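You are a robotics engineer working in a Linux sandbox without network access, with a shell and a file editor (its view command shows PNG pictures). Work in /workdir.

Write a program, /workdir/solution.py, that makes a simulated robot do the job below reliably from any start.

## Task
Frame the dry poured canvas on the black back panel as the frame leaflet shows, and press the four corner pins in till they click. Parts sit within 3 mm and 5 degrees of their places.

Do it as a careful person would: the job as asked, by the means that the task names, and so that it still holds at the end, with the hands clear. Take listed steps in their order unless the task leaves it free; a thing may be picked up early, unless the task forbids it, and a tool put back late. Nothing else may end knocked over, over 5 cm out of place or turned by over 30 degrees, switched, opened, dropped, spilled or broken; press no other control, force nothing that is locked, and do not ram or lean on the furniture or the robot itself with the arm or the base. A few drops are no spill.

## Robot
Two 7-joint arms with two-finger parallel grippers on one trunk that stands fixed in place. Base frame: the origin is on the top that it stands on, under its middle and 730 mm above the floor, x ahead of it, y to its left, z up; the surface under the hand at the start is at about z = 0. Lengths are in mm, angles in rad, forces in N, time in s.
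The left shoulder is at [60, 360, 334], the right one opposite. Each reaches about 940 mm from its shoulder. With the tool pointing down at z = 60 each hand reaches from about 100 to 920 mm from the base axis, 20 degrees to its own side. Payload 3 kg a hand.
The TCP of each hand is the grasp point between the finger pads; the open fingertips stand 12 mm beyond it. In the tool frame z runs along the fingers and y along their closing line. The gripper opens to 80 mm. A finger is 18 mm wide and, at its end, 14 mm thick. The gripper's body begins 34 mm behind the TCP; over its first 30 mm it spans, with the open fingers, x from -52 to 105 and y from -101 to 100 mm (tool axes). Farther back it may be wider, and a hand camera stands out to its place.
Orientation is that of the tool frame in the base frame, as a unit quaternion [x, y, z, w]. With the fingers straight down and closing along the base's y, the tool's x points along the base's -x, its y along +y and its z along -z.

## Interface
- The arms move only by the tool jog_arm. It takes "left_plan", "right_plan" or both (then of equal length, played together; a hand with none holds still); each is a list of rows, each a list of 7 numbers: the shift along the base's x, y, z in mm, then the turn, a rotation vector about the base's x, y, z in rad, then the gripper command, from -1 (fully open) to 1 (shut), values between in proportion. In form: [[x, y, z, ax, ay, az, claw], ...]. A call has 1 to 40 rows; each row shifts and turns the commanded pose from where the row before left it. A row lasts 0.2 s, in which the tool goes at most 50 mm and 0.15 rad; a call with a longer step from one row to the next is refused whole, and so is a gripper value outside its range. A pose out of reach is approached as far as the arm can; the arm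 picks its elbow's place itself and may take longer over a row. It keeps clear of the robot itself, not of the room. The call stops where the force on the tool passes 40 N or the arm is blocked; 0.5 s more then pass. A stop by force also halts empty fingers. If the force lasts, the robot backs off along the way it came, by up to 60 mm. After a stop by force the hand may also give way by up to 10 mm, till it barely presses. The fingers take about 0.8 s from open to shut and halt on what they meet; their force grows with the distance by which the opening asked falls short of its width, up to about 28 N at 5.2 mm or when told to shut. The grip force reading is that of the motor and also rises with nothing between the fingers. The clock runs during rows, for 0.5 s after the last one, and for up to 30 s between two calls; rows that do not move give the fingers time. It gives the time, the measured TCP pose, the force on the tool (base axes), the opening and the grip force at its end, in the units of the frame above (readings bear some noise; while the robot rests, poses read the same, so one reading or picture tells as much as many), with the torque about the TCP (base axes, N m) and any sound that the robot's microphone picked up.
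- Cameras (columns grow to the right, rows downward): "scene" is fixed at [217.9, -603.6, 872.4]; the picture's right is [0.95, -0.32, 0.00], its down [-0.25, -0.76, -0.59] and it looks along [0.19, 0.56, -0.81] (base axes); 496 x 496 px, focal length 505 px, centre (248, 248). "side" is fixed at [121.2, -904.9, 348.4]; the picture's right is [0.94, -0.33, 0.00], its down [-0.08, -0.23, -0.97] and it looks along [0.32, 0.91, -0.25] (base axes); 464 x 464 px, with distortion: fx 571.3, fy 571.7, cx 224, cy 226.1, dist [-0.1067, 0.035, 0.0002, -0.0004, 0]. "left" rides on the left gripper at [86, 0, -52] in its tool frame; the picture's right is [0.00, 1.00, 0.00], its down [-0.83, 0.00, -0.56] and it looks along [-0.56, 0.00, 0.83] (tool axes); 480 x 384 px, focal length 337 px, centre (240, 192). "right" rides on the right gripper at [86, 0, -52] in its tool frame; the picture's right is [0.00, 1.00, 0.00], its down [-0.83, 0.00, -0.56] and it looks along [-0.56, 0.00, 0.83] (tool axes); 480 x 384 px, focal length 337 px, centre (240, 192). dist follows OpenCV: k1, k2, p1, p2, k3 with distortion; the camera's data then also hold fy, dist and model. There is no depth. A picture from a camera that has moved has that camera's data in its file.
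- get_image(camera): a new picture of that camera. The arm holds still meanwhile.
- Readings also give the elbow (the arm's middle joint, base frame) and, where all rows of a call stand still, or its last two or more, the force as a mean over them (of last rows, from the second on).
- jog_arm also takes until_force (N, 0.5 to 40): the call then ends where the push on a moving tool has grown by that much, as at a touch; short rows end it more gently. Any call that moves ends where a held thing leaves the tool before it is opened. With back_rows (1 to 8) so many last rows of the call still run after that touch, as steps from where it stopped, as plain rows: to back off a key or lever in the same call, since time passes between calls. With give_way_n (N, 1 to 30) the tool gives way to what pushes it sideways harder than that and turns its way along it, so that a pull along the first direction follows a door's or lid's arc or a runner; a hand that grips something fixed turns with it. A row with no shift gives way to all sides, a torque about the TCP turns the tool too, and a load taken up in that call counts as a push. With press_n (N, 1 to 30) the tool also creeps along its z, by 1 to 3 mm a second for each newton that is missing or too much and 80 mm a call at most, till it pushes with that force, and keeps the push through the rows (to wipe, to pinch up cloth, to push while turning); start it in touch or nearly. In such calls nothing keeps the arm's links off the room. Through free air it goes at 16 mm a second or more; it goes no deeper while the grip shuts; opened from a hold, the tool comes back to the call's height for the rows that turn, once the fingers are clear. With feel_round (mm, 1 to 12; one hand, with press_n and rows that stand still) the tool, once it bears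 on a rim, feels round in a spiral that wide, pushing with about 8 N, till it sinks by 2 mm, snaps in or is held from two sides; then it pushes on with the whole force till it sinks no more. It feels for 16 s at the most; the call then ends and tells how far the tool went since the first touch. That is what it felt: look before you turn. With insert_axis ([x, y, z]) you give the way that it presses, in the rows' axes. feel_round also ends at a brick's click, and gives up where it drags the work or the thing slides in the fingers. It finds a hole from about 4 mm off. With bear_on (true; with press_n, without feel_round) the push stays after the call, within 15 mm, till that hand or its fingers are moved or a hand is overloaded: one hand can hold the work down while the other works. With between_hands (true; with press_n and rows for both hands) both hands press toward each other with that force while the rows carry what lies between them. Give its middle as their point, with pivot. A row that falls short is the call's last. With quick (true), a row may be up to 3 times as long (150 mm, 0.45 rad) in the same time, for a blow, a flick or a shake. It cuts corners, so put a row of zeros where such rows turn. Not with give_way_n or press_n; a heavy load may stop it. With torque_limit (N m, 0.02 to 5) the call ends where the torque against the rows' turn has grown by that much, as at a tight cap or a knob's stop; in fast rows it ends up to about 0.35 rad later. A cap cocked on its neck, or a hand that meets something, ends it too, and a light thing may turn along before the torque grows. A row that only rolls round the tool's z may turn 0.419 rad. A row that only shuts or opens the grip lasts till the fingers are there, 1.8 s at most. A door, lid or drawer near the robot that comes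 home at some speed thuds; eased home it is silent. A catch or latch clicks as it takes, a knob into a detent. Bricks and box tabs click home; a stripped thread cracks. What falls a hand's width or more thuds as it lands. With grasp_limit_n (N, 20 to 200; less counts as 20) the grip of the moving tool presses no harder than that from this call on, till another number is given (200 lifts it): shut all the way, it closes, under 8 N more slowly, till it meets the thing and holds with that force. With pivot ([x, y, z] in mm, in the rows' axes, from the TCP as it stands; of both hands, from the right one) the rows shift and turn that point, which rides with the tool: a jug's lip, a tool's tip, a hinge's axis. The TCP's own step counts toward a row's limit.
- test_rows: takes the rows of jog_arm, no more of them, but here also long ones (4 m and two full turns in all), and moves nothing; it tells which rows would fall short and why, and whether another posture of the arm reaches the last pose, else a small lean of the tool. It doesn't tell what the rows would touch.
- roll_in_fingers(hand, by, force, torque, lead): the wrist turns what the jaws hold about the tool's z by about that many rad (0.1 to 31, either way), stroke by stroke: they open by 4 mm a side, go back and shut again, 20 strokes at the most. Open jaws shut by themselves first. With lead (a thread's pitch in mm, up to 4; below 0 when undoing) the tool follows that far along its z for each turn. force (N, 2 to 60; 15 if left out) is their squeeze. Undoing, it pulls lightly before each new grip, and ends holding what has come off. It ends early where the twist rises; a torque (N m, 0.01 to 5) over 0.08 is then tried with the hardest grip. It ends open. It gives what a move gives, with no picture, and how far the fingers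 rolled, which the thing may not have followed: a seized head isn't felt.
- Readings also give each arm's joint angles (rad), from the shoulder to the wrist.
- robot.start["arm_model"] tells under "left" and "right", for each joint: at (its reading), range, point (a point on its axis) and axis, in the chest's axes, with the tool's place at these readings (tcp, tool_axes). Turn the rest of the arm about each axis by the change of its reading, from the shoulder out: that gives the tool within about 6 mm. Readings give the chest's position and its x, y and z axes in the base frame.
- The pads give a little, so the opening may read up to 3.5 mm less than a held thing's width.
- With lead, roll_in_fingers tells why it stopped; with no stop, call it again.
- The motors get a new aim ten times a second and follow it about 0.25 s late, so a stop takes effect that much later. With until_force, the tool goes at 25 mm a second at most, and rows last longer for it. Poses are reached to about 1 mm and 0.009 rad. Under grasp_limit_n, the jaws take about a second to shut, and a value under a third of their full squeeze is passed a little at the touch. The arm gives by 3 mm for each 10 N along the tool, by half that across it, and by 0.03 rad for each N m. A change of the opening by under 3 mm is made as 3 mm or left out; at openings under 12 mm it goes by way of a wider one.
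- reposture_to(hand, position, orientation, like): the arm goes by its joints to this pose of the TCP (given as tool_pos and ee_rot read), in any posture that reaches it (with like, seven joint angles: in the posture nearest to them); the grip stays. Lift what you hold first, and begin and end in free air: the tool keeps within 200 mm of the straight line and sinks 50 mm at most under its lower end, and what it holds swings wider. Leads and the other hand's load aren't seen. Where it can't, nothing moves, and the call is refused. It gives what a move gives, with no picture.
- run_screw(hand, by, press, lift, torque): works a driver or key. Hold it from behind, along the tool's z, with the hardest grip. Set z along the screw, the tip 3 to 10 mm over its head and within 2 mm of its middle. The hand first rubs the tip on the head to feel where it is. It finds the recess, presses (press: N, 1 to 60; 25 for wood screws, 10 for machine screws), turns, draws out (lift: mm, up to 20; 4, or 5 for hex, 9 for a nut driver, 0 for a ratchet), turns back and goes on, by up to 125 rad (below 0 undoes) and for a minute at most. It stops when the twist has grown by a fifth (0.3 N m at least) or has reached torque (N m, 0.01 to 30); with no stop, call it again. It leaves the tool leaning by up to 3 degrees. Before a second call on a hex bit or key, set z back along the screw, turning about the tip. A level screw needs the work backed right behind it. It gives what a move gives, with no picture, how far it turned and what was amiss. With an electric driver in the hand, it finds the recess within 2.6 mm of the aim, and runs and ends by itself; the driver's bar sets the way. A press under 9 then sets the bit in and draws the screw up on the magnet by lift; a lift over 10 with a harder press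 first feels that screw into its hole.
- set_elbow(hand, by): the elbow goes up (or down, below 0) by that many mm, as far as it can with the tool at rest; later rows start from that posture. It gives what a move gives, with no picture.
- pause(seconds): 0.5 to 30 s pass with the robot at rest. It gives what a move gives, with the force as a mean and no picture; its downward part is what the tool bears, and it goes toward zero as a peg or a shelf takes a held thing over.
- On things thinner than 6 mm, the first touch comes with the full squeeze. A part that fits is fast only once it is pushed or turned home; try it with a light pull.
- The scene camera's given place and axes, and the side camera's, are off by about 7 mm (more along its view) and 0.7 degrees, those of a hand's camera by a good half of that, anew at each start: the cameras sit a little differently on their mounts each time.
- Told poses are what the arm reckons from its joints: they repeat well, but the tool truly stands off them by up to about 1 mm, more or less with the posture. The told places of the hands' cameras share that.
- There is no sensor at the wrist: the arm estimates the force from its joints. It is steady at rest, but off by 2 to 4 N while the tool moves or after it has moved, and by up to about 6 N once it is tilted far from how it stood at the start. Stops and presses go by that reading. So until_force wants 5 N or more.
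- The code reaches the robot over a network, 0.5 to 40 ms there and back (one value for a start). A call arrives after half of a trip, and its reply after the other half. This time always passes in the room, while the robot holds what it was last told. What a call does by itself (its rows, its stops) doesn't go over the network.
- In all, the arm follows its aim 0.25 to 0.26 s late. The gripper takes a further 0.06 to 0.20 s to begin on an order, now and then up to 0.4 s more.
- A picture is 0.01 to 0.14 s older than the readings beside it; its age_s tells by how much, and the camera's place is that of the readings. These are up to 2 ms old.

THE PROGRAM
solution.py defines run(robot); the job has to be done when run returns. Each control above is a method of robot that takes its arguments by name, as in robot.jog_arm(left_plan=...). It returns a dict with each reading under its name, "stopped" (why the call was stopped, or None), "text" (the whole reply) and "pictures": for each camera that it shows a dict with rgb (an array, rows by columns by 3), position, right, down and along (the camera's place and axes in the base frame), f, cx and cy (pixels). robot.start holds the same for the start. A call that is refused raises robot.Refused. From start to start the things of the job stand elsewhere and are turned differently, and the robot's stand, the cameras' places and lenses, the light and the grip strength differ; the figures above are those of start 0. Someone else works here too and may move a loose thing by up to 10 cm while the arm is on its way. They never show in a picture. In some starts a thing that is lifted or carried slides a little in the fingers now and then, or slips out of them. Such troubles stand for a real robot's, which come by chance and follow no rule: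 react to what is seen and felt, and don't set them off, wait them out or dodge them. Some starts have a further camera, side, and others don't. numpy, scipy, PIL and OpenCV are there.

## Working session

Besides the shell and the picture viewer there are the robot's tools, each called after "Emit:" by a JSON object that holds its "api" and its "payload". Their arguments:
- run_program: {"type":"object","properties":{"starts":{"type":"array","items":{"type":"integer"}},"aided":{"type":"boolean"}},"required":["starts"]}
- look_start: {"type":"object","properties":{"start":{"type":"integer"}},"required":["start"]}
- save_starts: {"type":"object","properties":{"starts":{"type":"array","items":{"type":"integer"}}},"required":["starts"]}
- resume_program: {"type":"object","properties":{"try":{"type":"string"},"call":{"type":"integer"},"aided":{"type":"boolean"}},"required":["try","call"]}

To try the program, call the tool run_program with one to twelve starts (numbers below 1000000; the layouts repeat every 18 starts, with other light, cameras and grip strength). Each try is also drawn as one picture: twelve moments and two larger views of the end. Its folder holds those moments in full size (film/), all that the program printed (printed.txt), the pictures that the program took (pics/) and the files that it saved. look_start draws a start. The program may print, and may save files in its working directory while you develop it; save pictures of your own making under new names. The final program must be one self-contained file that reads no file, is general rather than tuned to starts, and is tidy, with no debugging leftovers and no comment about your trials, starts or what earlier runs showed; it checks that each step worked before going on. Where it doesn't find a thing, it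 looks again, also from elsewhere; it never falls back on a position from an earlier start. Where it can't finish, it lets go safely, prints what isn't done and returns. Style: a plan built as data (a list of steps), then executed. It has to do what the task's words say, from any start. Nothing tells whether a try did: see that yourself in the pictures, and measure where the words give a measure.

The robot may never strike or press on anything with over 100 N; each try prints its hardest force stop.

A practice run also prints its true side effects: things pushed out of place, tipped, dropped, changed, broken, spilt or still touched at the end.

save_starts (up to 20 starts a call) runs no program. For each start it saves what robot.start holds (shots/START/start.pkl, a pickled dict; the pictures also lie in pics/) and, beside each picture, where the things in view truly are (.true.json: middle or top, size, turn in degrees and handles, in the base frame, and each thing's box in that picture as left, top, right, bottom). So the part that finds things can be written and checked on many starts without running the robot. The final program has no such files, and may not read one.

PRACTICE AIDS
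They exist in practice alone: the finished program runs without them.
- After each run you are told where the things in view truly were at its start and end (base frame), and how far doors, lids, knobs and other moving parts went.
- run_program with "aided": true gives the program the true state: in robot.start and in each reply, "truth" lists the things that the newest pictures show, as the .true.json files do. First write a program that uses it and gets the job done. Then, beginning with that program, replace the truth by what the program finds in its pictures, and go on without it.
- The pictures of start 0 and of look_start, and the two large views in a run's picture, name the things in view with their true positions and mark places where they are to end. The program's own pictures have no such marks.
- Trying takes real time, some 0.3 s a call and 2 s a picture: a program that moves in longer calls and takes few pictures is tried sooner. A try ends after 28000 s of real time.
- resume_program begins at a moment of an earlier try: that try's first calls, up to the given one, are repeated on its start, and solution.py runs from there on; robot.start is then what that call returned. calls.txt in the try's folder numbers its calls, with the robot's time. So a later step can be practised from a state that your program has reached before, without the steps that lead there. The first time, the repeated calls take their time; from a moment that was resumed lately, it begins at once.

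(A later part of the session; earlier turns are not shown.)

```bash
cd /workdir && cat src/e_arm.py src/f_room.py
```

```text
# ---------------------------------------------------------------------------------------------
# The arms.
# ---------------------------------------------------------------------------------------------

class Trouble(Exception):
    """Something did not go as planned."""


class Stuck(Exception):
    """There is no use in trying again."""


class Chain:
    """An arm's joints: where a posture puts them, and which upright posture gives a tool pose."""

    def __init__(self, model, chest):
        self.points, self.axes = np.array(model["point"]) + chest, unit(np.array(model["axis"]))
        self.at, self.sense = np.array(model["at"]), model["axis"][0][2]
        self.low, self.high = np.array(model["range"]).T + [[0.09], [-0.09]]
        self.tool = pose(np.array(model["tool_axes"]).T, np.add(model["tcp"], chest))
        self.shoulder = self.points[0]

    def forward(self, angles):
        """The tool's poses, the joints' points and their axes for many postures."""
        R, place = np.tile(np.eye(3), (len(angles), 1, 1)), np.zeros((len(angles), 3))
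        points, axes = [], []
        for point, axis, angle in zip(self.points, self.axes, (angles - self.at).T[..., None, None]):
            points.append(R @ point + place)
            axes.append(R @ axis)
            K = np.cross(np.eye(3), axis)
            R = R @ (np.eye(3) + np.sin(angle) * K + (1 - np.cos(angle)) * (K @ K))
            place = points[-1] - R @ point
        return poses_of(R, place) @ self.tool, np.stack(points, 1), np.stack(axes, 1)

    def upright_guesses(self, poses):
        away = poses[:, :3, 3] - 200 * poses[:, :3, 2] - self.shoulder
        angles = np.tile([0, 0.3, 0, 2.2, 0, 0.7, 0], (len(poses), 1))
        angles[:, 0] = self.sense * np.arctan2(away[:, 1], away[:, 0])
        middle = (self.low[6] + self.high[6]) / 2
        roll = angles[:, 0] - self.sense * tool_yaws(poses)
        angles[:, 6] = middle + np.radians(wrapped(np.degrees(roll - middle)))
        return angles

    def solve(self, poses, like=None):
        """Postures for many tool poses, with the elbow up or like a given one, and which of them
        reach their pose."""
        angles = self.upright_guesses(poses) if like is None else like + np.zeros((len(poses), 7))
        first, keep = angles.copy(), np.array([0, 0, 25.0, 0, 0, 0, 0])
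        for _ in range(24):
            tools, points, axes = self.forward(angles)
            spin = Rotation.from_matrix(poses[:, :3, :3] @ tools[:, :3, :3].transpose(0, 2, 1)).as_rotvec()
            error = np.c_[poses[:, :3, 3] - tools[:, :3, 3], 200 * spin]
            slopes = np.concatenate([np.cross(axes, tools[:, None, :3, 3] - points), 200 * axes], 2)
            excess = angles - np.clip(angles, self.low, self.high)
            bound = 1e6 * (excess != 0)
            normal = slopes @ slopes.transpose(0, 2, 1) + (bound + keep + 30)[:, None] * np.eye(7)
            pull = slopes @ error[..., None] - (bound * excess + keep * (angles - first))[..., None]
            step = np.linalg.solve(normal, pull)[..., 0]
            angles += step / np.maximum(abs(step).max(1, keepdims=True) / 0.35, 1)
        plain = abs(angles - first)[:, [2, 4]] < np.c_[np.full(len(poses), 0.4), 0.7 + 2 * angles[:, 5].clip(0, 0.7)]
        return angles, plain.all(1) & (abs(error).max(1) < 0.7) & (abs(excess).max(1) < 0.01)


def poses_of(rotations, places):
    T = np.tile(np.eye(4), (len(rotations), 1, 1))
    T[:, :3, :3], T[:, :3, 3] = rotations, places
    return T


def tool_yaws(poses):
    """How far tool poses are turned about the vertical once their lean is taken out (rad)."""
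    along = poses[:, :3, 2]
    lean = unit(np.cross(-UP, along)) * np.arccos(np.clip(-along[:, 2:], -1, 1))
    back = -Rotation.from_rotvec(-lean).apply(np.array(poses[:, :3, 0]))
    return np.arctan2(back[:, 1], back[:, 0])


def tool_pose(place, yaw=0.0, pitch=0.0):
    """At yaw 0 the camera is on the robot's side of the fingers; pitch leans the hand off it."""
    return shift(*place) @ turn("z", yaw) @ turn("y", pitch) @ DOWN


def looking_at(target, distance, yaw, pitch):
    """The tool pose that has the target in the middle of its camera's picture."""
    T = tool_pose(target, yaw, pitch)
    return T @ shift(*-CAMERA_PLACE - distance * turn("y", -CAMERA_LEAN)[:3, 2])


class Arm:
    """One arm with its gripper and camera. Aim is the pose it was last told to hold, goal the one it
    last travelled to, and shunned are the goals at which something went wrong."""

    def __init__(self, robot, readings, name, side):
        self.robot, self.readings, self.name, self.side = robot, readings, name, side
        self.chain = Chain(readings["arm_model"][name], np.array(readings["chest position"]))
        self.rest = tool_pose((480, 400 * side, 600))
        self.lens, self.aim, self.gap = Lens(), self.T, FULL_OPENING
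        self.load, self.hold = None, None
        self.goal, self.shunned = self.aim, []

    def reading(self, key):
        return np.array(self.readings[f"{self.name}_{key}"], float)

    @property
    def T(self):
        return pose(Rotation.from_quat(self.reading("ee_rot")).as_matrix(), self.reading("tool_pos"))

    @property
    def opening(self):
        return float(self.reading("gripper_width"))

    @property
    def boxes(self):
        """The room that the arm and its hand take up."""
        _, (points,), (axes,) = self.chain.forward(self.reading("joint angles")[None])
        shoulder, elbow, wrist = points[[1, 3, 4]]
        links = [beam(shoulder, elbow, 65), beam(elbow, wrist, 70), beam(*wrist + 55 * np.outer(BOTH, axes[5]), 58)]
        return links + placed(self.T, HAND_BOXES + finger_boxes(self.opening, self.opening))

    @property
    def parked(self):
        return np.linalg.norm(step_between(self.aim, self.rest)) < 10

    def look(self):
        picture = self.robot.get_image(camera=self.name)["pictures"][self.name]
        return View(picture, self.lens, finger_blinds(self.T, self.opening))

    def move(self, *poses, speed=35, **options):
        return drive({self: poses}, speed, **options)

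    def touch(self, goal, force, speed=2):
        """Moves towards the goal till something pushes back. Tells whether something did."""
        return self.move(goal, speed=speed, until_force=force)

    def set_gap(self, gap):
        self.gap = gap
        self.move(*[self.aim] * 3, exact=False)

    def verdict(self, *poses):
        """What the robot says of going through these poses."""
        return self.robot.test_rows(**{f"{self.name}_plan": rows_through({self: poses}, 150, 0.6)[self]})["text"]

    def reaches(self, goal):
        """Whether the robot has a posture for this pose."""
        text = self.verdict(goal)
        return "fall short" not in text or "another posture" in text

    def swing(self, poses, angles):
        """Goes by its joints to the last of the poses, in the posture nearest to these angles, or
        else through all of them by rows. Tells whether either could be done."""
        place, rotation = poses[-1][:3, 3], Rotation.from_matrix(poses[-1][:3, :3])
        try:
            reply = self.robot.reposture_to(hand=self.name, position=place.tolist(), like=angles.tolist(),
                                            orientation=rotation.as_quat().tolist())
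        except self.robot.Refused:
            poses = poses[::-2][::-1]
            return "fall short" not in self.verdict(*poses) and not self.move(*poses, speed=15)
        self.readings.update(reply)
        self.aim = self.T
        if reply["stopped"]:
            raise Trouble(f"the {self.name} arm stopped short ({reply['stopped']})")
        return True

    def pass_to(self, goal, angles):
        """Goes to a pose and its posture: by rows if it is close by, else in swings of the joints.
        Tells whether it got there."""
        postures = postures_between(self.reading("joint angles"), angles)
        change = abs(angles - postures[0])
        if math.dist(goal[:3, 3], self.aim[:3, 3]) > 55 or change.max() > 0.5:
            poses = np.concatenate([self.chain.forward(postures[:-1])[0], [goal]])
            stops = np.linspace(0, len(poses) - 1, 2 + int(change[:6].max() / 0.9)).astype(int)
            if not all(self.swing(poses[i + 1:k + 1], postures[k]) for i, k in zip(stops, stops[1:])):
                return False
        return not self.move(goal, speed=15 if self.load else 35)


def postures_between(first, last):
    return np.linspace(first, last, 5 + int(abs(last - first).max() / 0.08))


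MOST_ROWS = 40


def rows_through(paths, speed, spin=0.13):
    """Rows that take each arm through its poses, in step, at so many mm and rad a row."""
    rows, last = {arm: [] for arm in paths}, [arm.aim for arm in paths]
    for poses in zip(*paths.values()):
        steps = np.array([step_between(A, B) for A, B in zip(last, poses)])
        count = int((np.linalg.norm(steps.reshape(-1, 2, 3), axis=2) / (speed, spin)).max()) + 1
        for arm, step in zip(paths, steps):
            rows[arm] += [[*(step / count).tolist(), 1 - 2 * arm.gap / FULL_OPENING]] * count
        last = poses
    return rows


def as_far_as(start, rows, place):
    """The pose on the way of some rows that is nearest to a place."""
    steps = np.repeat(np.array(rows)[:, :6] / 10, 10, 0)
    return min(itertools.accumulate(steps, stepped, initial=start), key=lambda T: math.dist(T[:3, 3], place))


def drive(paths, speed, exact=True, **options):
    """Takes one arm or both through their poses. Tells whether a touch that was asked for ended
    the move; any other stop is trouble, and so is falling short of an exact move."""
    rows, first = rows_through(paths, speed, min(0.13, 0.01 * max(speed, 1.5))), next(iter(paths))
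    for k in range(0, len(rows[first]), MOST_ROWS):
        reply = first.robot.jog_arm(**{f"{arm.name}_plan": rows[arm][k:k + MOST_ROWS] for arm in paths}, **options)
        first.readings.update(reply)
        if reply["stopped"]:
            break
    touched = "as much as was asked" in (reply["stopped"] or "")
    misses = {arm: step_between(poses[-1], arm.T) for arm, poses in paths.items()}
    short = exact and any(np.linalg.norm(miss[:3]) > 8 or np.linalg.norm(miss[3:]) > 0.08 for miss in misses.values())
    for arm, miss in misses.items():
        if touched:
            arm.aim = as_far_as(arm.aim, rows[arm], arm.T[:3, 3])
        elif reply["stopped"] or short or "press_n" in options:
            arm.aim = arm.T
        else:
            free = not options and np.linalg.norm(miss[:3]) < 1.5 and arm.gap > 0
            arm.aim = stepped(paths[arm][-1], 0.2 * free * miss)
    if not touched and (reply["stopped"] or short):
        raise Trouble(f"the {first.name} arm stopped short ({reply['stopped'] or 'out of reach'})")
    return touched


# ---------------------------------------------------------------------------------------------
# Keeping clear of things.
# ---------------------------------------------------------------------------------------------

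class Relief:
    """The height of whatever stands on the table, on a grid of 1 mm."""

    CORNER, CELLS = np.array([-100, -750]), np.array([850, 1550])

    def __init__(self, boxes, under=None):
        self.heights = under.heights.copy() if under else np.zeros(self.CELLS, np.float32)
        self.wider = {0: self.heights}
        for B, half in boxes:
            reach = abs(B[:2, :3]) @ half
            (x0, y0), (x1, y1) = self.cells(B[:2, 3] - reach), self.cells(B[:2, 3] + reach) + 1
            x, y = np.ogrid[x0:x1, y0:y1]
            x, y = x + (self.CORNER[0] - B[0, 3]), y + (self.CORNER[1] - B[1, 3])
            top, bottom = np.inf, -np.inf
            for (a, b, c), h in zip(B[:3, :3].T, half):
                c = math.copysign(max(abs(c), 1e-6), c)
                middle = -(a * x + b * y) / c
                top, bottom = np.minimum(top, middle + h / abs(c)), np.maximum(bottom, middle - h / abs(c))
            window = self.heights[x0:x1, y0:y1]
            window[:] = np.maximum(window, np.where(top >= bottom, top + B[2, 3], 0))

    def cells(self, points):
        return np.clip(np.rint(points[..., :2] - self.CORNER), 0, self.CELLS - 1).astype(np.intp)

    def widened(self, margin):
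        """The heights with everything made wider by the margin (below 0: narrower)."""
        if margin not in self.wider:
            step = min(margin, 4)
            disc = np.hypot(*np.ogrid[-abs(step):abs(step) + 1, -abs(step):abs(step) + 1]) <= abs(step) + 0.3
            spread = cv2.dilate if margin > 0 else cv2.erode
            self.wider[margin] = spread(self.widened(margin - step), disc.astype(np.uint8))
        return self.wider[margin]

    def under(self, points, margin=0):
        return self.widened(margin)[tuple(np.moveaxis(self.cells(points), -1, 0))]

    def headroom(self, clouds, *margins):
        """How far each cloud of points stays above everything, widened by each of the margins."""
        cells = self.cells(clouds)
        cells = cells[..., 0] * self.CELLS[1] + cells[..., 1]
        return [(clouds[..., 2] - self.widened(margin).ravel()[cells]).min(-1) for margin in margins]


def clouds_at(poses, points):
    return points @ poses[:, :3, :3].transpose(0, 2, 1) + poses[:, None, :3, 3]


HAND_SKIN = skin(HAND_BOXES, 14)
OPEN_HAND_SKIN, SLIM_HAND_SKIN = (np.concatenate([HAND_SKIN, skin(finger_boxes(0, gap), 12)]) for gap in (FULL_OPENING, 45))
UNDERSIDE = np.concatenate([[-UP], circle(8)[0], unit(circle(8)[0] - UP)])


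def link_clouds(chain, angles):
    """Points under the wrist and the forearm in many postures."""
    _, points, axes = chain.forward(angles)
    wrist, forearm, across = points[:, 4], points[:, 3] - points[:, 4], axes[:, 5]
    centres = [wrist + 60 * s * across for s in (-1, 0, 1)] + [wrist + k * forearm for k in (0.5, 0.8, 1)]
    centres += [wrist + 0.25 * forearm + 45 * s * across for s in BOTH]
    return (np.stack(centres, 1)[:, :, None] + 58 * UNDERSIDE).reshape(len(angles), -1, 3)


def tightness(relief, clouds, least, comfortable):
    """What it costs to be so near to things, given two (sideways, downward) margins in mm."""
    near, far = relief.headroom(clouds, least[0], comfortable[0])
    return np.where(near < least[1], np.inf, ramp(near, comfortable[1], least[1]) + ramp(far, least[1], -2))


def off_column(clouds, column):
    """How far clouds of points stay out of the room that the robot keeps free round a column."""
    return (np.linalg.norm(clouds[..., :2] - column, axis=2) - np.where(clouds[..., 2] < 165, 97, 75)).min(1)


def posture_cost(arm, poses, angles, relief):
    """What it costs the arm to hold these poses in these postures; infinite where its links touch."""
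    slack = np.minimum(angles - arm.chain.low, arm.chain.high - angles)[:, [3, 5, 6]].min(1)
    links, hand = link_clouds(arm.chain, angles), clouds_at(poses, HAND_SKIN[::3])
    own, other = arm.chain.shoulder[:2], arm.chain.shoulder[:2] * (1, -1)
    off_columns = np.min([off_column(hand, own), off_column(hand, other), off_column(links, other)], 0)
    cost = ramp(slack, 0.15, 0) + 1.5 * ramp(off_columns, 28, 0) + tightness(relief, links, (4, 4), (20, 20))
    cost += 2 * ramp(angles[:, 3], 1.2, 0.5) + ramp(-arm.side * poses[:, 1, 3], 0, 500)
    cost += ramp(abs(angles[:, 5]), 0.3, 0.05) + 3 * ramp(np.linalg.norm(links[..., :2], axis=2).min(1), 120, 50)
    mishaps = sum((abs(poses - T)[:, :3, :3].max((1, 2)) < 0.3) * (abs(poses - T)[:, :2, 3].max(1) < 30)
                  for T in arm.shunned)
    return np.where(off_columns > 0, cost + 1.5 * mishaps ** 2, np.inf)


def reach_cost(arm, poses, relief):
    """The cost of the upright postures for these poses. A folded arm must still be able to lift."""
    angles, reached = arm.chain.solve(poses)
    folded = np.flatnonzero(reached & (angles[:, 3] > 2.75))
    if len(folded):
        reached[folded] = arm.chain.solve(shift(z=50) @ poses[folded], angles[folded])[1]
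    return np.where(reached, posture_cost(arm, poses, angles, relief), np.inf)


# A hand leaves a pose and comes to one by way of a rung: a pose so much farther out and higher up.
RUNGS = np.array([(0, 0, 0), (0, 0, 25), (0, 0, 50), (50, 0, 50), (0, 0, 80), (40, 0, 80), (110, 0, 80),
                  (0, 0, 120), (60, 0, 120), (150, 0, 120), (0, 0, 170), (70, 0, 170), (180, 0, 170),
                  (0, 0, 230), (80, 0, 230), (200, 0, 230), (0, 0, 300), (100, 0, 300)])


def room_along(arm, postures, relief, *margins):
    """How far a hand with its load, and how far the arm's links stay above everything, for each of
    the margins and postures."""
    points = OPEN_HAND_SKIN if arm.gap > 45 else SLIM_HAND_SKIN
    if arm.load:
        points = np.concatenate([points, apply(arm.hold, arm.load.shape.skin)])
    clouds = clouds_at(arm.chain.forward(postures)[0], points), link_clouds(arm.chain, postures)
    return np.array([relief.headroom(cloud, *margins) for cloud in clouds])


def ladder(arm, T, angles, relief, refused):
    """The rungs that lead clear of a pose, as (cost, pose, posture)."""
    poses = np.array([shift(*rung) @ T for rung in RUNGS])
    postures, reached = arm.chain.solve(poses, angles)
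    postures[0], reached[0] = angles, True
    costs = RUNGS.sum(1) / 100 + np.minimum(posture_cost(arm, poses, postures, relief), 5)
    costs += 2 * ramp(postures[:, 3], 2.6, 2.9) * ramp(postures[:, 1], -0.2, -0.7)
    costs += sum(6 * (np.linalg.norm(poses[:, :3, 3] - place, axis=1) < 35) for place in refused)
    for k in np.flatnonzero(reached):
        rooms = room_along(arm, postures_between(angles, postures[k]), relief, 2)[:, 0]
        if (rooms.min(1) > np.minimum(rooms[:, 0], 8) - 2).all():
            yield costs[k], poses[k], postures[k]


def route(arm, goal, relief, refused):
    """The corners of the way to a goal as (pose, posture), not near the refused places if possible."""
    first, last = arm.reading("joint angles"), arm.chain.solve(goal[None])[0][0]
    pairs = itertools.product(ladder(arm, arm.aim, first, relief, refused), ladder(arm, goal, last, relief, refused))
    least, corners = np.inf, None
    for start, end in sorted(pairs, key=lambda pair: pair[0][0] + pair[1][0]):
        if start[0] + end[0] >= least:
            break
        near, far = room_along(arm, postures_between(start[2], end[2]), relief, 2, 12).min((0, 2))
        cost = start[0] + end[0] + 6 * ramp(far, 18, 0) + 6 * ramp(near, 18, 0)
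        if near > 0 and cost < least:
            least, corners = cost, [rung[1:] for rung, T in ((start, arm.aim), (end, goal)) if (rung[1] != T).any()]
    if corners is None:
        raise Trouble(f"the {arm.name} arm has no clear way")
    return corners + [(goal, last)]
```

```bash
cd /workdir && cat src/g_shop.py src/h_grips.py
```

```text
# ---------------------------------------------------------------------------------------------
# The workshop: the arms, what is known of the bench, and looking about.
# ---------------------------------------------------------------------------------------------

class Shop:
    def __init__(self, robot):
        self.robot, self.readings = robot, dict(robot.start)
        self.arms = [Arm(robot, self.readings, name, side) for name, side in (("right", -1), ("left", 1))]
        self.right, self.left = self.arms
        self.bench, self.scenery, self.parts, self.lost = None, [], [], []
        self.odds = {shape: 0.02 + 0.1 * inside(SPOTS, BOARD.boxes, 40) for shape in SEATS}
        self.ground = Relief([box((0, 750), (-750, 800), (0, 120)), box((480, 750), (-750, 800), (0, 270))])

    def furnish(self, leaflet_boxes):
        """Builds the relief of all that stays where it is."""
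        columns = [b for arm in self.arms for b in placed(shift(*arm.chain.shoulder[:2]), COLUMN)]
        self.scenery = placed(self.bench, FIXTURES + PEG_BOXES) + leaflet_boxes + columns + MAST
        self.ground = Relief(self.scenery + placed(self.bench, LAUNDRY + WALLS))

    def boxes(self, *but):
        """The boxes of the parts that no hand holds, but for some."""
        skipped = [*but, *(arm.load for arm in self.arms)]
        return [b for part in self.parts if part not in skipped for b in part.boxes]

    def relief(self, *but):
        return Relief(self.boxes(*but), self.ground)

    def other(self, arm):
        return self.left if arm is self.right else self.right

    def room_for(self, arm):
        """The relief that an arm has to keep clear of, with the other one if that is at work."""
        return Relief([] if self.other(arm).parked else self.other(arm).boxes, self.relief())

    def go(self, arm, goal):
        self.make_way(arm)
        self.travel(arm, goal)

    def make_way(self, arm):
        if not self.other(arm).load:
            self.park(self.other(arm))

    def travel(self, arm, goal):
        arm.goal, refused = goal, []
        if not arm.load and arm.gap < arm.opening - 2:
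            arm.set_gap(arm.gap)
        for _ in range(4):
            corners = route(arm, goal, self.room_for(arm), refused)
            unreached = next((T for T, angles in corners if not arm.pass_to(T, angles)), None)
            if unreached is None:
                return
            refused.append(unreached[:3, 3])
        raise Trouble(f"the {arm.name} arm finds no way")

    def within_reach(self, arm, goal):
        """Whether a hand can be taken to a pose, the other one being out of the way."""
        self.make_way(arm)
        return arm.reaches(goal)

    def park(self, arm):
        if not arm.parked:
            self.travel(arm, arm.rest)

    def look(self, arm, T):
        self.go(arm, T)
        return arm.look()

    def nearer_arm(self, place):
        return min(self.arms, key=lambda arm: np.linalg.norm(place - arm.chain.shoulder))

    def arm_at_work(self):
        return max(self.arms, key=lambda arm: math.dist(arm.aim[:3, 3], arm.rest[:3, 3]))

    def forget(self, part):
        """Gives a part up as lost. It is likely to be near, unless others were lost at that place."""
        doubts = sum(math.dist(part.place, place) < 30 for place in self.lost)
        away = np.linalg.norm(apply(self.bench, SPOTS)[:, :2] - part.place[:2], axis=1)
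        self.odds[part.shape] += 0.3 ** doubts * np.exp(-(away / 130) ** 2)
        self.parts.remove(part)
        self.lost.append(part.place)

    def free_seats(self, shape):
        """The seats for a shape that no part has taken. A pin's seat goes by the rail that it is in."""
        seats = self.bench @ np.array(SEATS[shape])
        for rail in self.parts:
            if shape is PIN and rail.shape is UPPER_RAIL and rail.seated:
                for hole in apply(rail.T, [(-90, 0, 0), (90, 0, 0)]):
                    nearest = np.linalg.norm(seats[:, :3, 3] - hole, axis=1).argmin()
                    seats[nearest, :2, 3] += 0.7 * (hole - seats[nearest, :3, 3])[:2]
        taken = [part.place for part in self.parts if part.shape is shape and part.seated]
        return [S for S in seats if all(math.dist(S[:3, 3], place) > 20 for place in taken)]

    def frame_before(self, shape):
        """The boxes that the parts will fill which go in before this shape."""
        earlier = itertools.takewhile(lambda other: other is not shape, SEATS)
        return [b for other in earlier for S in SEATS[other] for b in placed(self.bench @ S, other.boxes)]

    def missing(self, shapes):
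        return sum(len(SEATS[shape]) for shape in shapes) - sum(part.shape in shapes for part in self.parts)

    def sight_parts(self, views, levels=(0,)):
        """Adds whatever the views show of the parts that are missing."""
        for lookalikes, level in itertools.product(LOOKALIKES, levels):
            shapes = [shape for shape in lookalikes if self.missing([shape])]
            if shapes:
                boxes = self.scenery + placed(self.bench, LAUNDRY) + self.boxes()
                found = sighted(shapes, self.missing(shapes), views, self.bench, boxes, self.relief(), self.parts, level)
                for score, part in found:
                    if score > SURE and self.missing([part.shape]):
                        self.parts.append(part)


SURE = 0.55
LOOKALIKES = [[CANVAS], RAILS, [SPACER], [PIN]]
OVERVIEWS = [(330, 20), (330, -160), (330, 180), (440, 0)]
PANEL_VIEWS = [(50, 20), (0, -5), (0, 34), (-100, 10)]


def survey(shop):
    """Finds the panel, the leaflet and the loose parts, and how the hands' cameras are mounted."""
    for x, y in OVERVIEWS:
        overview = shop.look(shop.right, looking_at((x, y, 0), 440, 0, CAMERA_LEAN))
        shop.bench = find_panel(overview)
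        if shop.bench is not None:
            break
    else:
        raise Trouble("the back panel is not in sight")
    shop.furnish(placed(shop.bench, BEYOND_BOARD))
    of_panel, of_leaflet, of_board = [], [], [overview]
    for arm in shop.arms:
        middle = apply(shop.bench, (0, 0, PANEL_TOP))
        of_panel += [shop.look(arm, looking_at(middle, 240, yaw * arm.side, pitch)) for yaw, pitch in PANEL_VIEWS]
        of_leaflet.append(shop.look(arm, tool_pose(apply(shop.bench, (40, 70 * arm.side, 320)))))
        of_board += [shop.look(arm, looking_at(apply(shop.bench, (0, y * arm.side, 0)), 345, -90 * arm.side, 34))
                     for y in (100, 230, 355)]
    bench, agreement = calibrate(of_panel, shop.bench)
    if agreement < 0.4:
        raise Trouble("the pictures of the back panel do not agree")
    shop.bench = fit(BOARD, bench, of_board, (0, 0, 0, 0, 0, 1), placed(bench, PANEL.boxes))[1]
    leaflet = find_leaflet(of_leaflet, shop.bench)
    shop.furnish(placed(shop.bench, BEYOND_BOARD) if leaflet is None else placed(leaflet, LEAFLET.boxes))
    shop.sight_parts(of_board + of_leaflet)


# ---------------------------------------------------------------------------------------------
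# Choosing how to take a part and how to set it down. Costs are about 1 for each thing that is
# awkward, and infinite for what cannot be done.
# ---------------------------------------------------------------------------------------------

DIRECT, BY_THE_TABLE, BY_THE_OTHER_HAND, AWKWARD = 0.0, 4.0, 8.0, 10.5
LEAST_GAP, RELEASE_GAP = 2.5, 3.5
BATCH = 400


class Grips:
    """Ways to take a shape, as tool poses in its frame. Each row is a pose, the point that it
    grips, a cost, the detour that the part then makes to its seat, and by how many degrees the
    fingers may come askew."""

    def __init__(self, shape, rows):
        rows = [row for row in rows if not inside(apply(inverse(row[0]), shape.skin), HAND_BOXES, 3).any()]
        self.square, self.detours = np.array([row[0] for row in rows]), np.array([row[3] for row in rows])
        ways = [(shift(*point) @ turn("x", skew) @ shift(*-point) @ G, k, cost + abs(skew) / 12, abs(skew))
                for k, (G, point, cost, _, most) in enumerate(rows) for skew in range(-most, most + 1, 10)]
        self.poses, self.rows, self.costs, self.skews = map(np.array, zip(*ways))
        self.widths = widths_across(shape, self.poses)


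def widths_across(shape, grips):
    """How far the fingers must be open to come to these poses on a shape."""
    x, y, z = np.moveaxis(clouds_at(np.linalg.inv(grips), shape.skin), -1, 0)
    return 2 * (abs(y) * ((abs(x) < 11) & (z < FINGERTIP))).max(1)


def tips_at(frame, lean, depth):
    """The tool pose that leans in a frame with z up, with the fingers' lowest corner so deep."""
    corner = np.array([-9 * np.sign(lean), 0, FINGERTIP])
    return frame @ shift(z=-depth) @ turn("y", lean) @ DOWN @ shift(*-corner)


def in_own_view(points):
    """Which points of the tool's frame the hand's camera sees."""
    x, _, z = apply(turn("y", CAMERA_LEAN), points - CAMERA_PLACE).T
    return abs(x) < 0.53 * z


def bar_grips(shape, offsets, depths):
    """Across a bar, from above or from a side."""
    rows, length = [], shape.size[0]
    for roll, offset in itertools.product((0, 90, -90), sorted({s * x for x in offsets for s in BOTH})):
        points = apply(turn("x", -roll), shape.skin)
        section = points[abs(points[:, 0] - offset) < 9]
        low, high = section.min(0), section.max(0)
        top = turn("x", roll) @ shift(offset, (low[1] + high[1]) / 2, high[2])
        for depth, flip, lean in itertools.product(depths, (0, 180), (-25, -18, -10, 0, 15, 30, 40)):
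            G = tips_at(top @ turn("z", flip) @ shift(5 * np.sign(lean)), lean, depth)
            ends = apply(inverse(G), [(s * length / 2, 0, 0) for s in BOTH])
            cost = (lean / 35) ** 2 + (2.5 * offset / length) ** 2 + 0.7 * (not in_own_view(ends).any())
            detour = DIRECT
            if roll:
                leaves_room = offset * G[0, 0] > 0.22 * length and lean <= 0
                detour = BY_THE_OTHER_HAND + BY_THE_TABLE * (not leaves_room)
            rows.append((G, apply(top, (0, 0, -depth / 2)), cost + 0.5 * (depth < 12) + (depth < 6), detour, 40))
    return Grips(shape, rows)


LYING = turn("y", 83)


def pin_grips():
    """Round the head, round the shaft, or across the head's faces with the fingertips just short
    of the shaft. At a lean of 0 the fingers come from the pin's side, at 90 from beyond its head."""
    rows, head = [], 20 * UP
    for lean, flip in itertools.product((-55, -45, -35, -20, 0, 12, 24, 32, 39, 45, 52, 60, 70, 80, 90), (0, 180)):
        frame = shift(*head) @ turn("y", 90 + lean) @ turn("z", flip)
        for x, z in ((0, 6.5), (0, 9), (0, 10.5), (-3.7, 7.9), (3.7, 7.9), (-5, 9), (5, 9)):
            cost = 0.1 * abs(x) + 0.15 * (z - 6.5)
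            rows.append((frame @ shift(-x, 0, -z), head, cost, DIRECT if lean > 20 and not flip else BY_THE_TABLE, 20))
    for lean, flip, along in itertools.product((-25, -15, 0, 15, 30, 40), (0, 180), (5, -3, -10, -16)):
        G = tips_at(shift(z=along) @ inverse(LYING) @ turn("z", flip), lean, 3.2 + along / 8)
        rows.append((G, along * UP, 1 + (min(along, 0) / 11) ** 2, BY_THE_TABLE, 50))
    for lean, flip, aside in itertools.product(range(-48, 49, 12), (90, -90), (-5, 0, 5)):
        frame = shift(*head) @ turn("z", lean) @ turn("y", 90) @ turn("z", flip)
        rows.append((frame @ shift(aside, 0, -FINGERTIP - 3.6), head, 1.2 + abs(aside) / 8 + abs(lean) / 48, BY_THE_TABLE, 10))
    return Grips(PIN, rows)


GRIPS = {SPACER: bar_grips(SPACER, (0, 20, 37, 62, 69), (13, 8)), PIN: pin_grips(),
         LOWER_RAIL: bar_grips(LOWER_RAIL, (0, 24, 42, 60), (5, 7, 14)),
         UPPER_RAIL: bar_grips(UPPER_RAIL, (0, 24, 42, 60), (5, 7, 14))}

# How far above its seat a part first meets something, and from how far above it may be let go.
FIRST_MEETS = {SPACER: PEG_HEIGHT, LOWER_RAIL: PEG_HEIGHT, UPPER_RAIL: 19.0, PIN: 40.0}
MOST_DROP = {SPACER: 3.0, LOWER_RAIL: 5.0, UPPER_RAIL: 5.0, PIN: 26.0}


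def alike(shape, poses):
    """The poses, and all others in which a shape fills the same room."""
    spins = np.array([turn("z", a) for a in range(0, 360, 15 if shape is PIN else 90 if shape is CANVAS else 180)])
    return (np.array(poses)[:, None] @ spins).reshape(-1, 4, 4)


def ways_in(shape, seats):
    """The poses in which a part may be brought to the seats. A rail leans outwards about its
    underside, so that it is on its pegs before the inner finger comes down to the canvas."""
    if shape in RAILS:
        seats = [S @ shift(0, 0.4, -17) @ turn("x", lean) @ shift(z=17) for S in seats for lean in (3.5, 7, 11)]
    return alike(shape, seats)


def finger_clouds(poses, widths, gap):
    points = skin(finger_boxes(0, 2 * gap), 5)
    sides = np.repeat(BOTH, len(points) // 2)[:, None] * [0, 0.5, 0]
    return clouds_at(poses, points + np.reshape(widths, (-1, 1, 1)) * sides)


def summed(costs, *stages):
    """Adds to the costs what each stage gives for the indices of the cases that are still open."""
    costs = np.array(costs, float)
    for stage in stages:
        hopeful = np.flatnonzero(np.isfinite(costs))
        for k in range(0, len(hopeful), BATCH):
            costs[hopeful[k:k + BATCH]] += stage(hopeful[k:k + BATCH])
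    return costs


def lean_costs(poses):
    return np.where(poses[:, 2, 2] < -0.25, 0.5 * (1 + poses[:, 2, 2]), np.inf)


def hand_costs(arms, poses, relief, costs=0.0):
    """Adds what it costs each arm to bring its hand to these poses, the fingers aside."""
    costs = summed(costs + lean_costs(poses),
                   lambda k: tightness(relief, clouds_at(poses[k], HAND_SKIN), (2, 1.5), (10, 10)))
    return np.array([summed(costs, lambda k: reach_cost(arm, poses[k], relief)) for arm in arms])


def pick_costs(arms, poses, widths, relief):
    """What it costs each arm to put its fingers round a part at these tool poses."""
    def fingers(k):
        near, far = relief.headroom(finger_clouds(poses[k], widths[k], LEAST_GAP), 1, 4)
        return np.where(near < 0.7, np.inf, 0.7 * ramp(near, 2, 0.7) + ramp(far, 0.7, -2))

    return hand_costs(arms, poses, relief, summed(lean_costs(poses), fingers))


def landings(arms, shape, grips, targets, relief, most_drop):
    """For each arm, grip and target pose of a part, the cost of letting it go there; and for each
    grip and target, how far above the target the hand has to stay."""
    poses = (targets[None] @ grips[:, None]).reshape(-1, 4, 4)
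    widths = np.repeat(widths_across(shape, grips), len(targets))

    def needed(k):
        return np.maximum(0.7 - relief.headroom(finger_clouds(poses[k], widths[k], RELEASE_GAP), 1)[0],
                          4 - relief.headroom(clouds_at(poses[k], HAND_SKIN), 3)[0]).clip(0)

    drops = summed(np.where(np.isfinite(lean_costs(poses)), 0, np.inf), needed)
    poses[:, 2, 3] += np.minimum(drops, most_drop)
    costs = hand_costs(arms, poses, relief, np.where(drops > most_drop, np.inf, (drops / most_drop) ** 2))
    return costs.reshape(len(arms), len(grips), -1), drops.reshape(len(grips), -1)


Pick = collections.namedtuple("Pick", "cost part arm grip square width detour")


def picks_for(arms, part, seats, relief, most=np.inf):
    """Yields different ways to take a part that is to go to one of the seats, cheapest first."""
    grips, spins = GRIPS[part.shape], np.eye(4)[None]
    if part.shape is PIN:
        spins = alike(PIN, spins) if part.T[2, 2] > 0.9 else np.array([turn("z", a) for a in (0, -10, 10)])
    poses = (spins[:, None] @ grips.poses).reshape(-1, 4, 4)
    rows, widths, skews, own_costs = (np.tile(a, len(spins)) for a in (grips.rows, grips.widths, grips.skews, grips.costs))
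    if any(math.dist(S[:3, 3], part.place) < 12 for S in seats):
        own_costs = np.where(skews, np.inf, own_costs)
    detours = np.maximum(grips.detours[rows], BY_THE_TABLE * ((skews > 10) | (not len(seats))))
    least = own_costs + detours
    order = np.argsort(least)[:(least < most).sum()]
    costs, detours = np.full((len(arms), len(poses)), np.inf), np.tile(detours, (len(arms), 1))
    hands, spent = clouds_at(poses, np.array([(0, 0, -150), (100, 0, -60)])), np.zeros(costs.shape, bool)
    seating = {}
    for first in range(0, len(order), BATCH):
        batch, rest = order[first:first + BATCH], order[first + BATCH:]
        costs[:, batch] = pick_costs(arms, part.T @ poses[batch], widths[batch], relief) + own_costs[batch]
        direct = batch[np.isfinite(costs[:, batch].min(0)) & (detours[0, batch] == DIRECT)]
        new = sorted(set(rows[direct]) - set(seating))
        if new:
            onward, _ = landings(arms, part.shape, grips.square[new], ways_in(part.shape, seats), relief, MOST_DROP[part.shape])
            seating.update(zip(new, np.minimum(onward.min(2), BY_THE_TABLE).T))
        for k in direct:
            detours[:, k] = seating[rows[k]]
        costs[:, batch] += detours[:, batch]
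        costs[spent] = np.inf
        while costs.min() < least[rest].min(initial=most):
            a, k = np.unravel_index(costs.argmin(), costs.shape)
            square = spins[k // len(grips.rows)] @ grips.square[rows[k]]
            yield Pick(costs[a, k], part, arms[a], poses[k], square, widths[k], detours[a, k])
            spent[a] |= abs(hands - hands[k]).max((1, 2)) < 15
            costs[spent] = np.inf


def pick_cost(arms, part, seats, relief, most):
    """The cost of the best way to take a part, or the most that matters."""
    return next((pick.cost for pick in picks_for(arms, part, seats, relief, most)), most)
```

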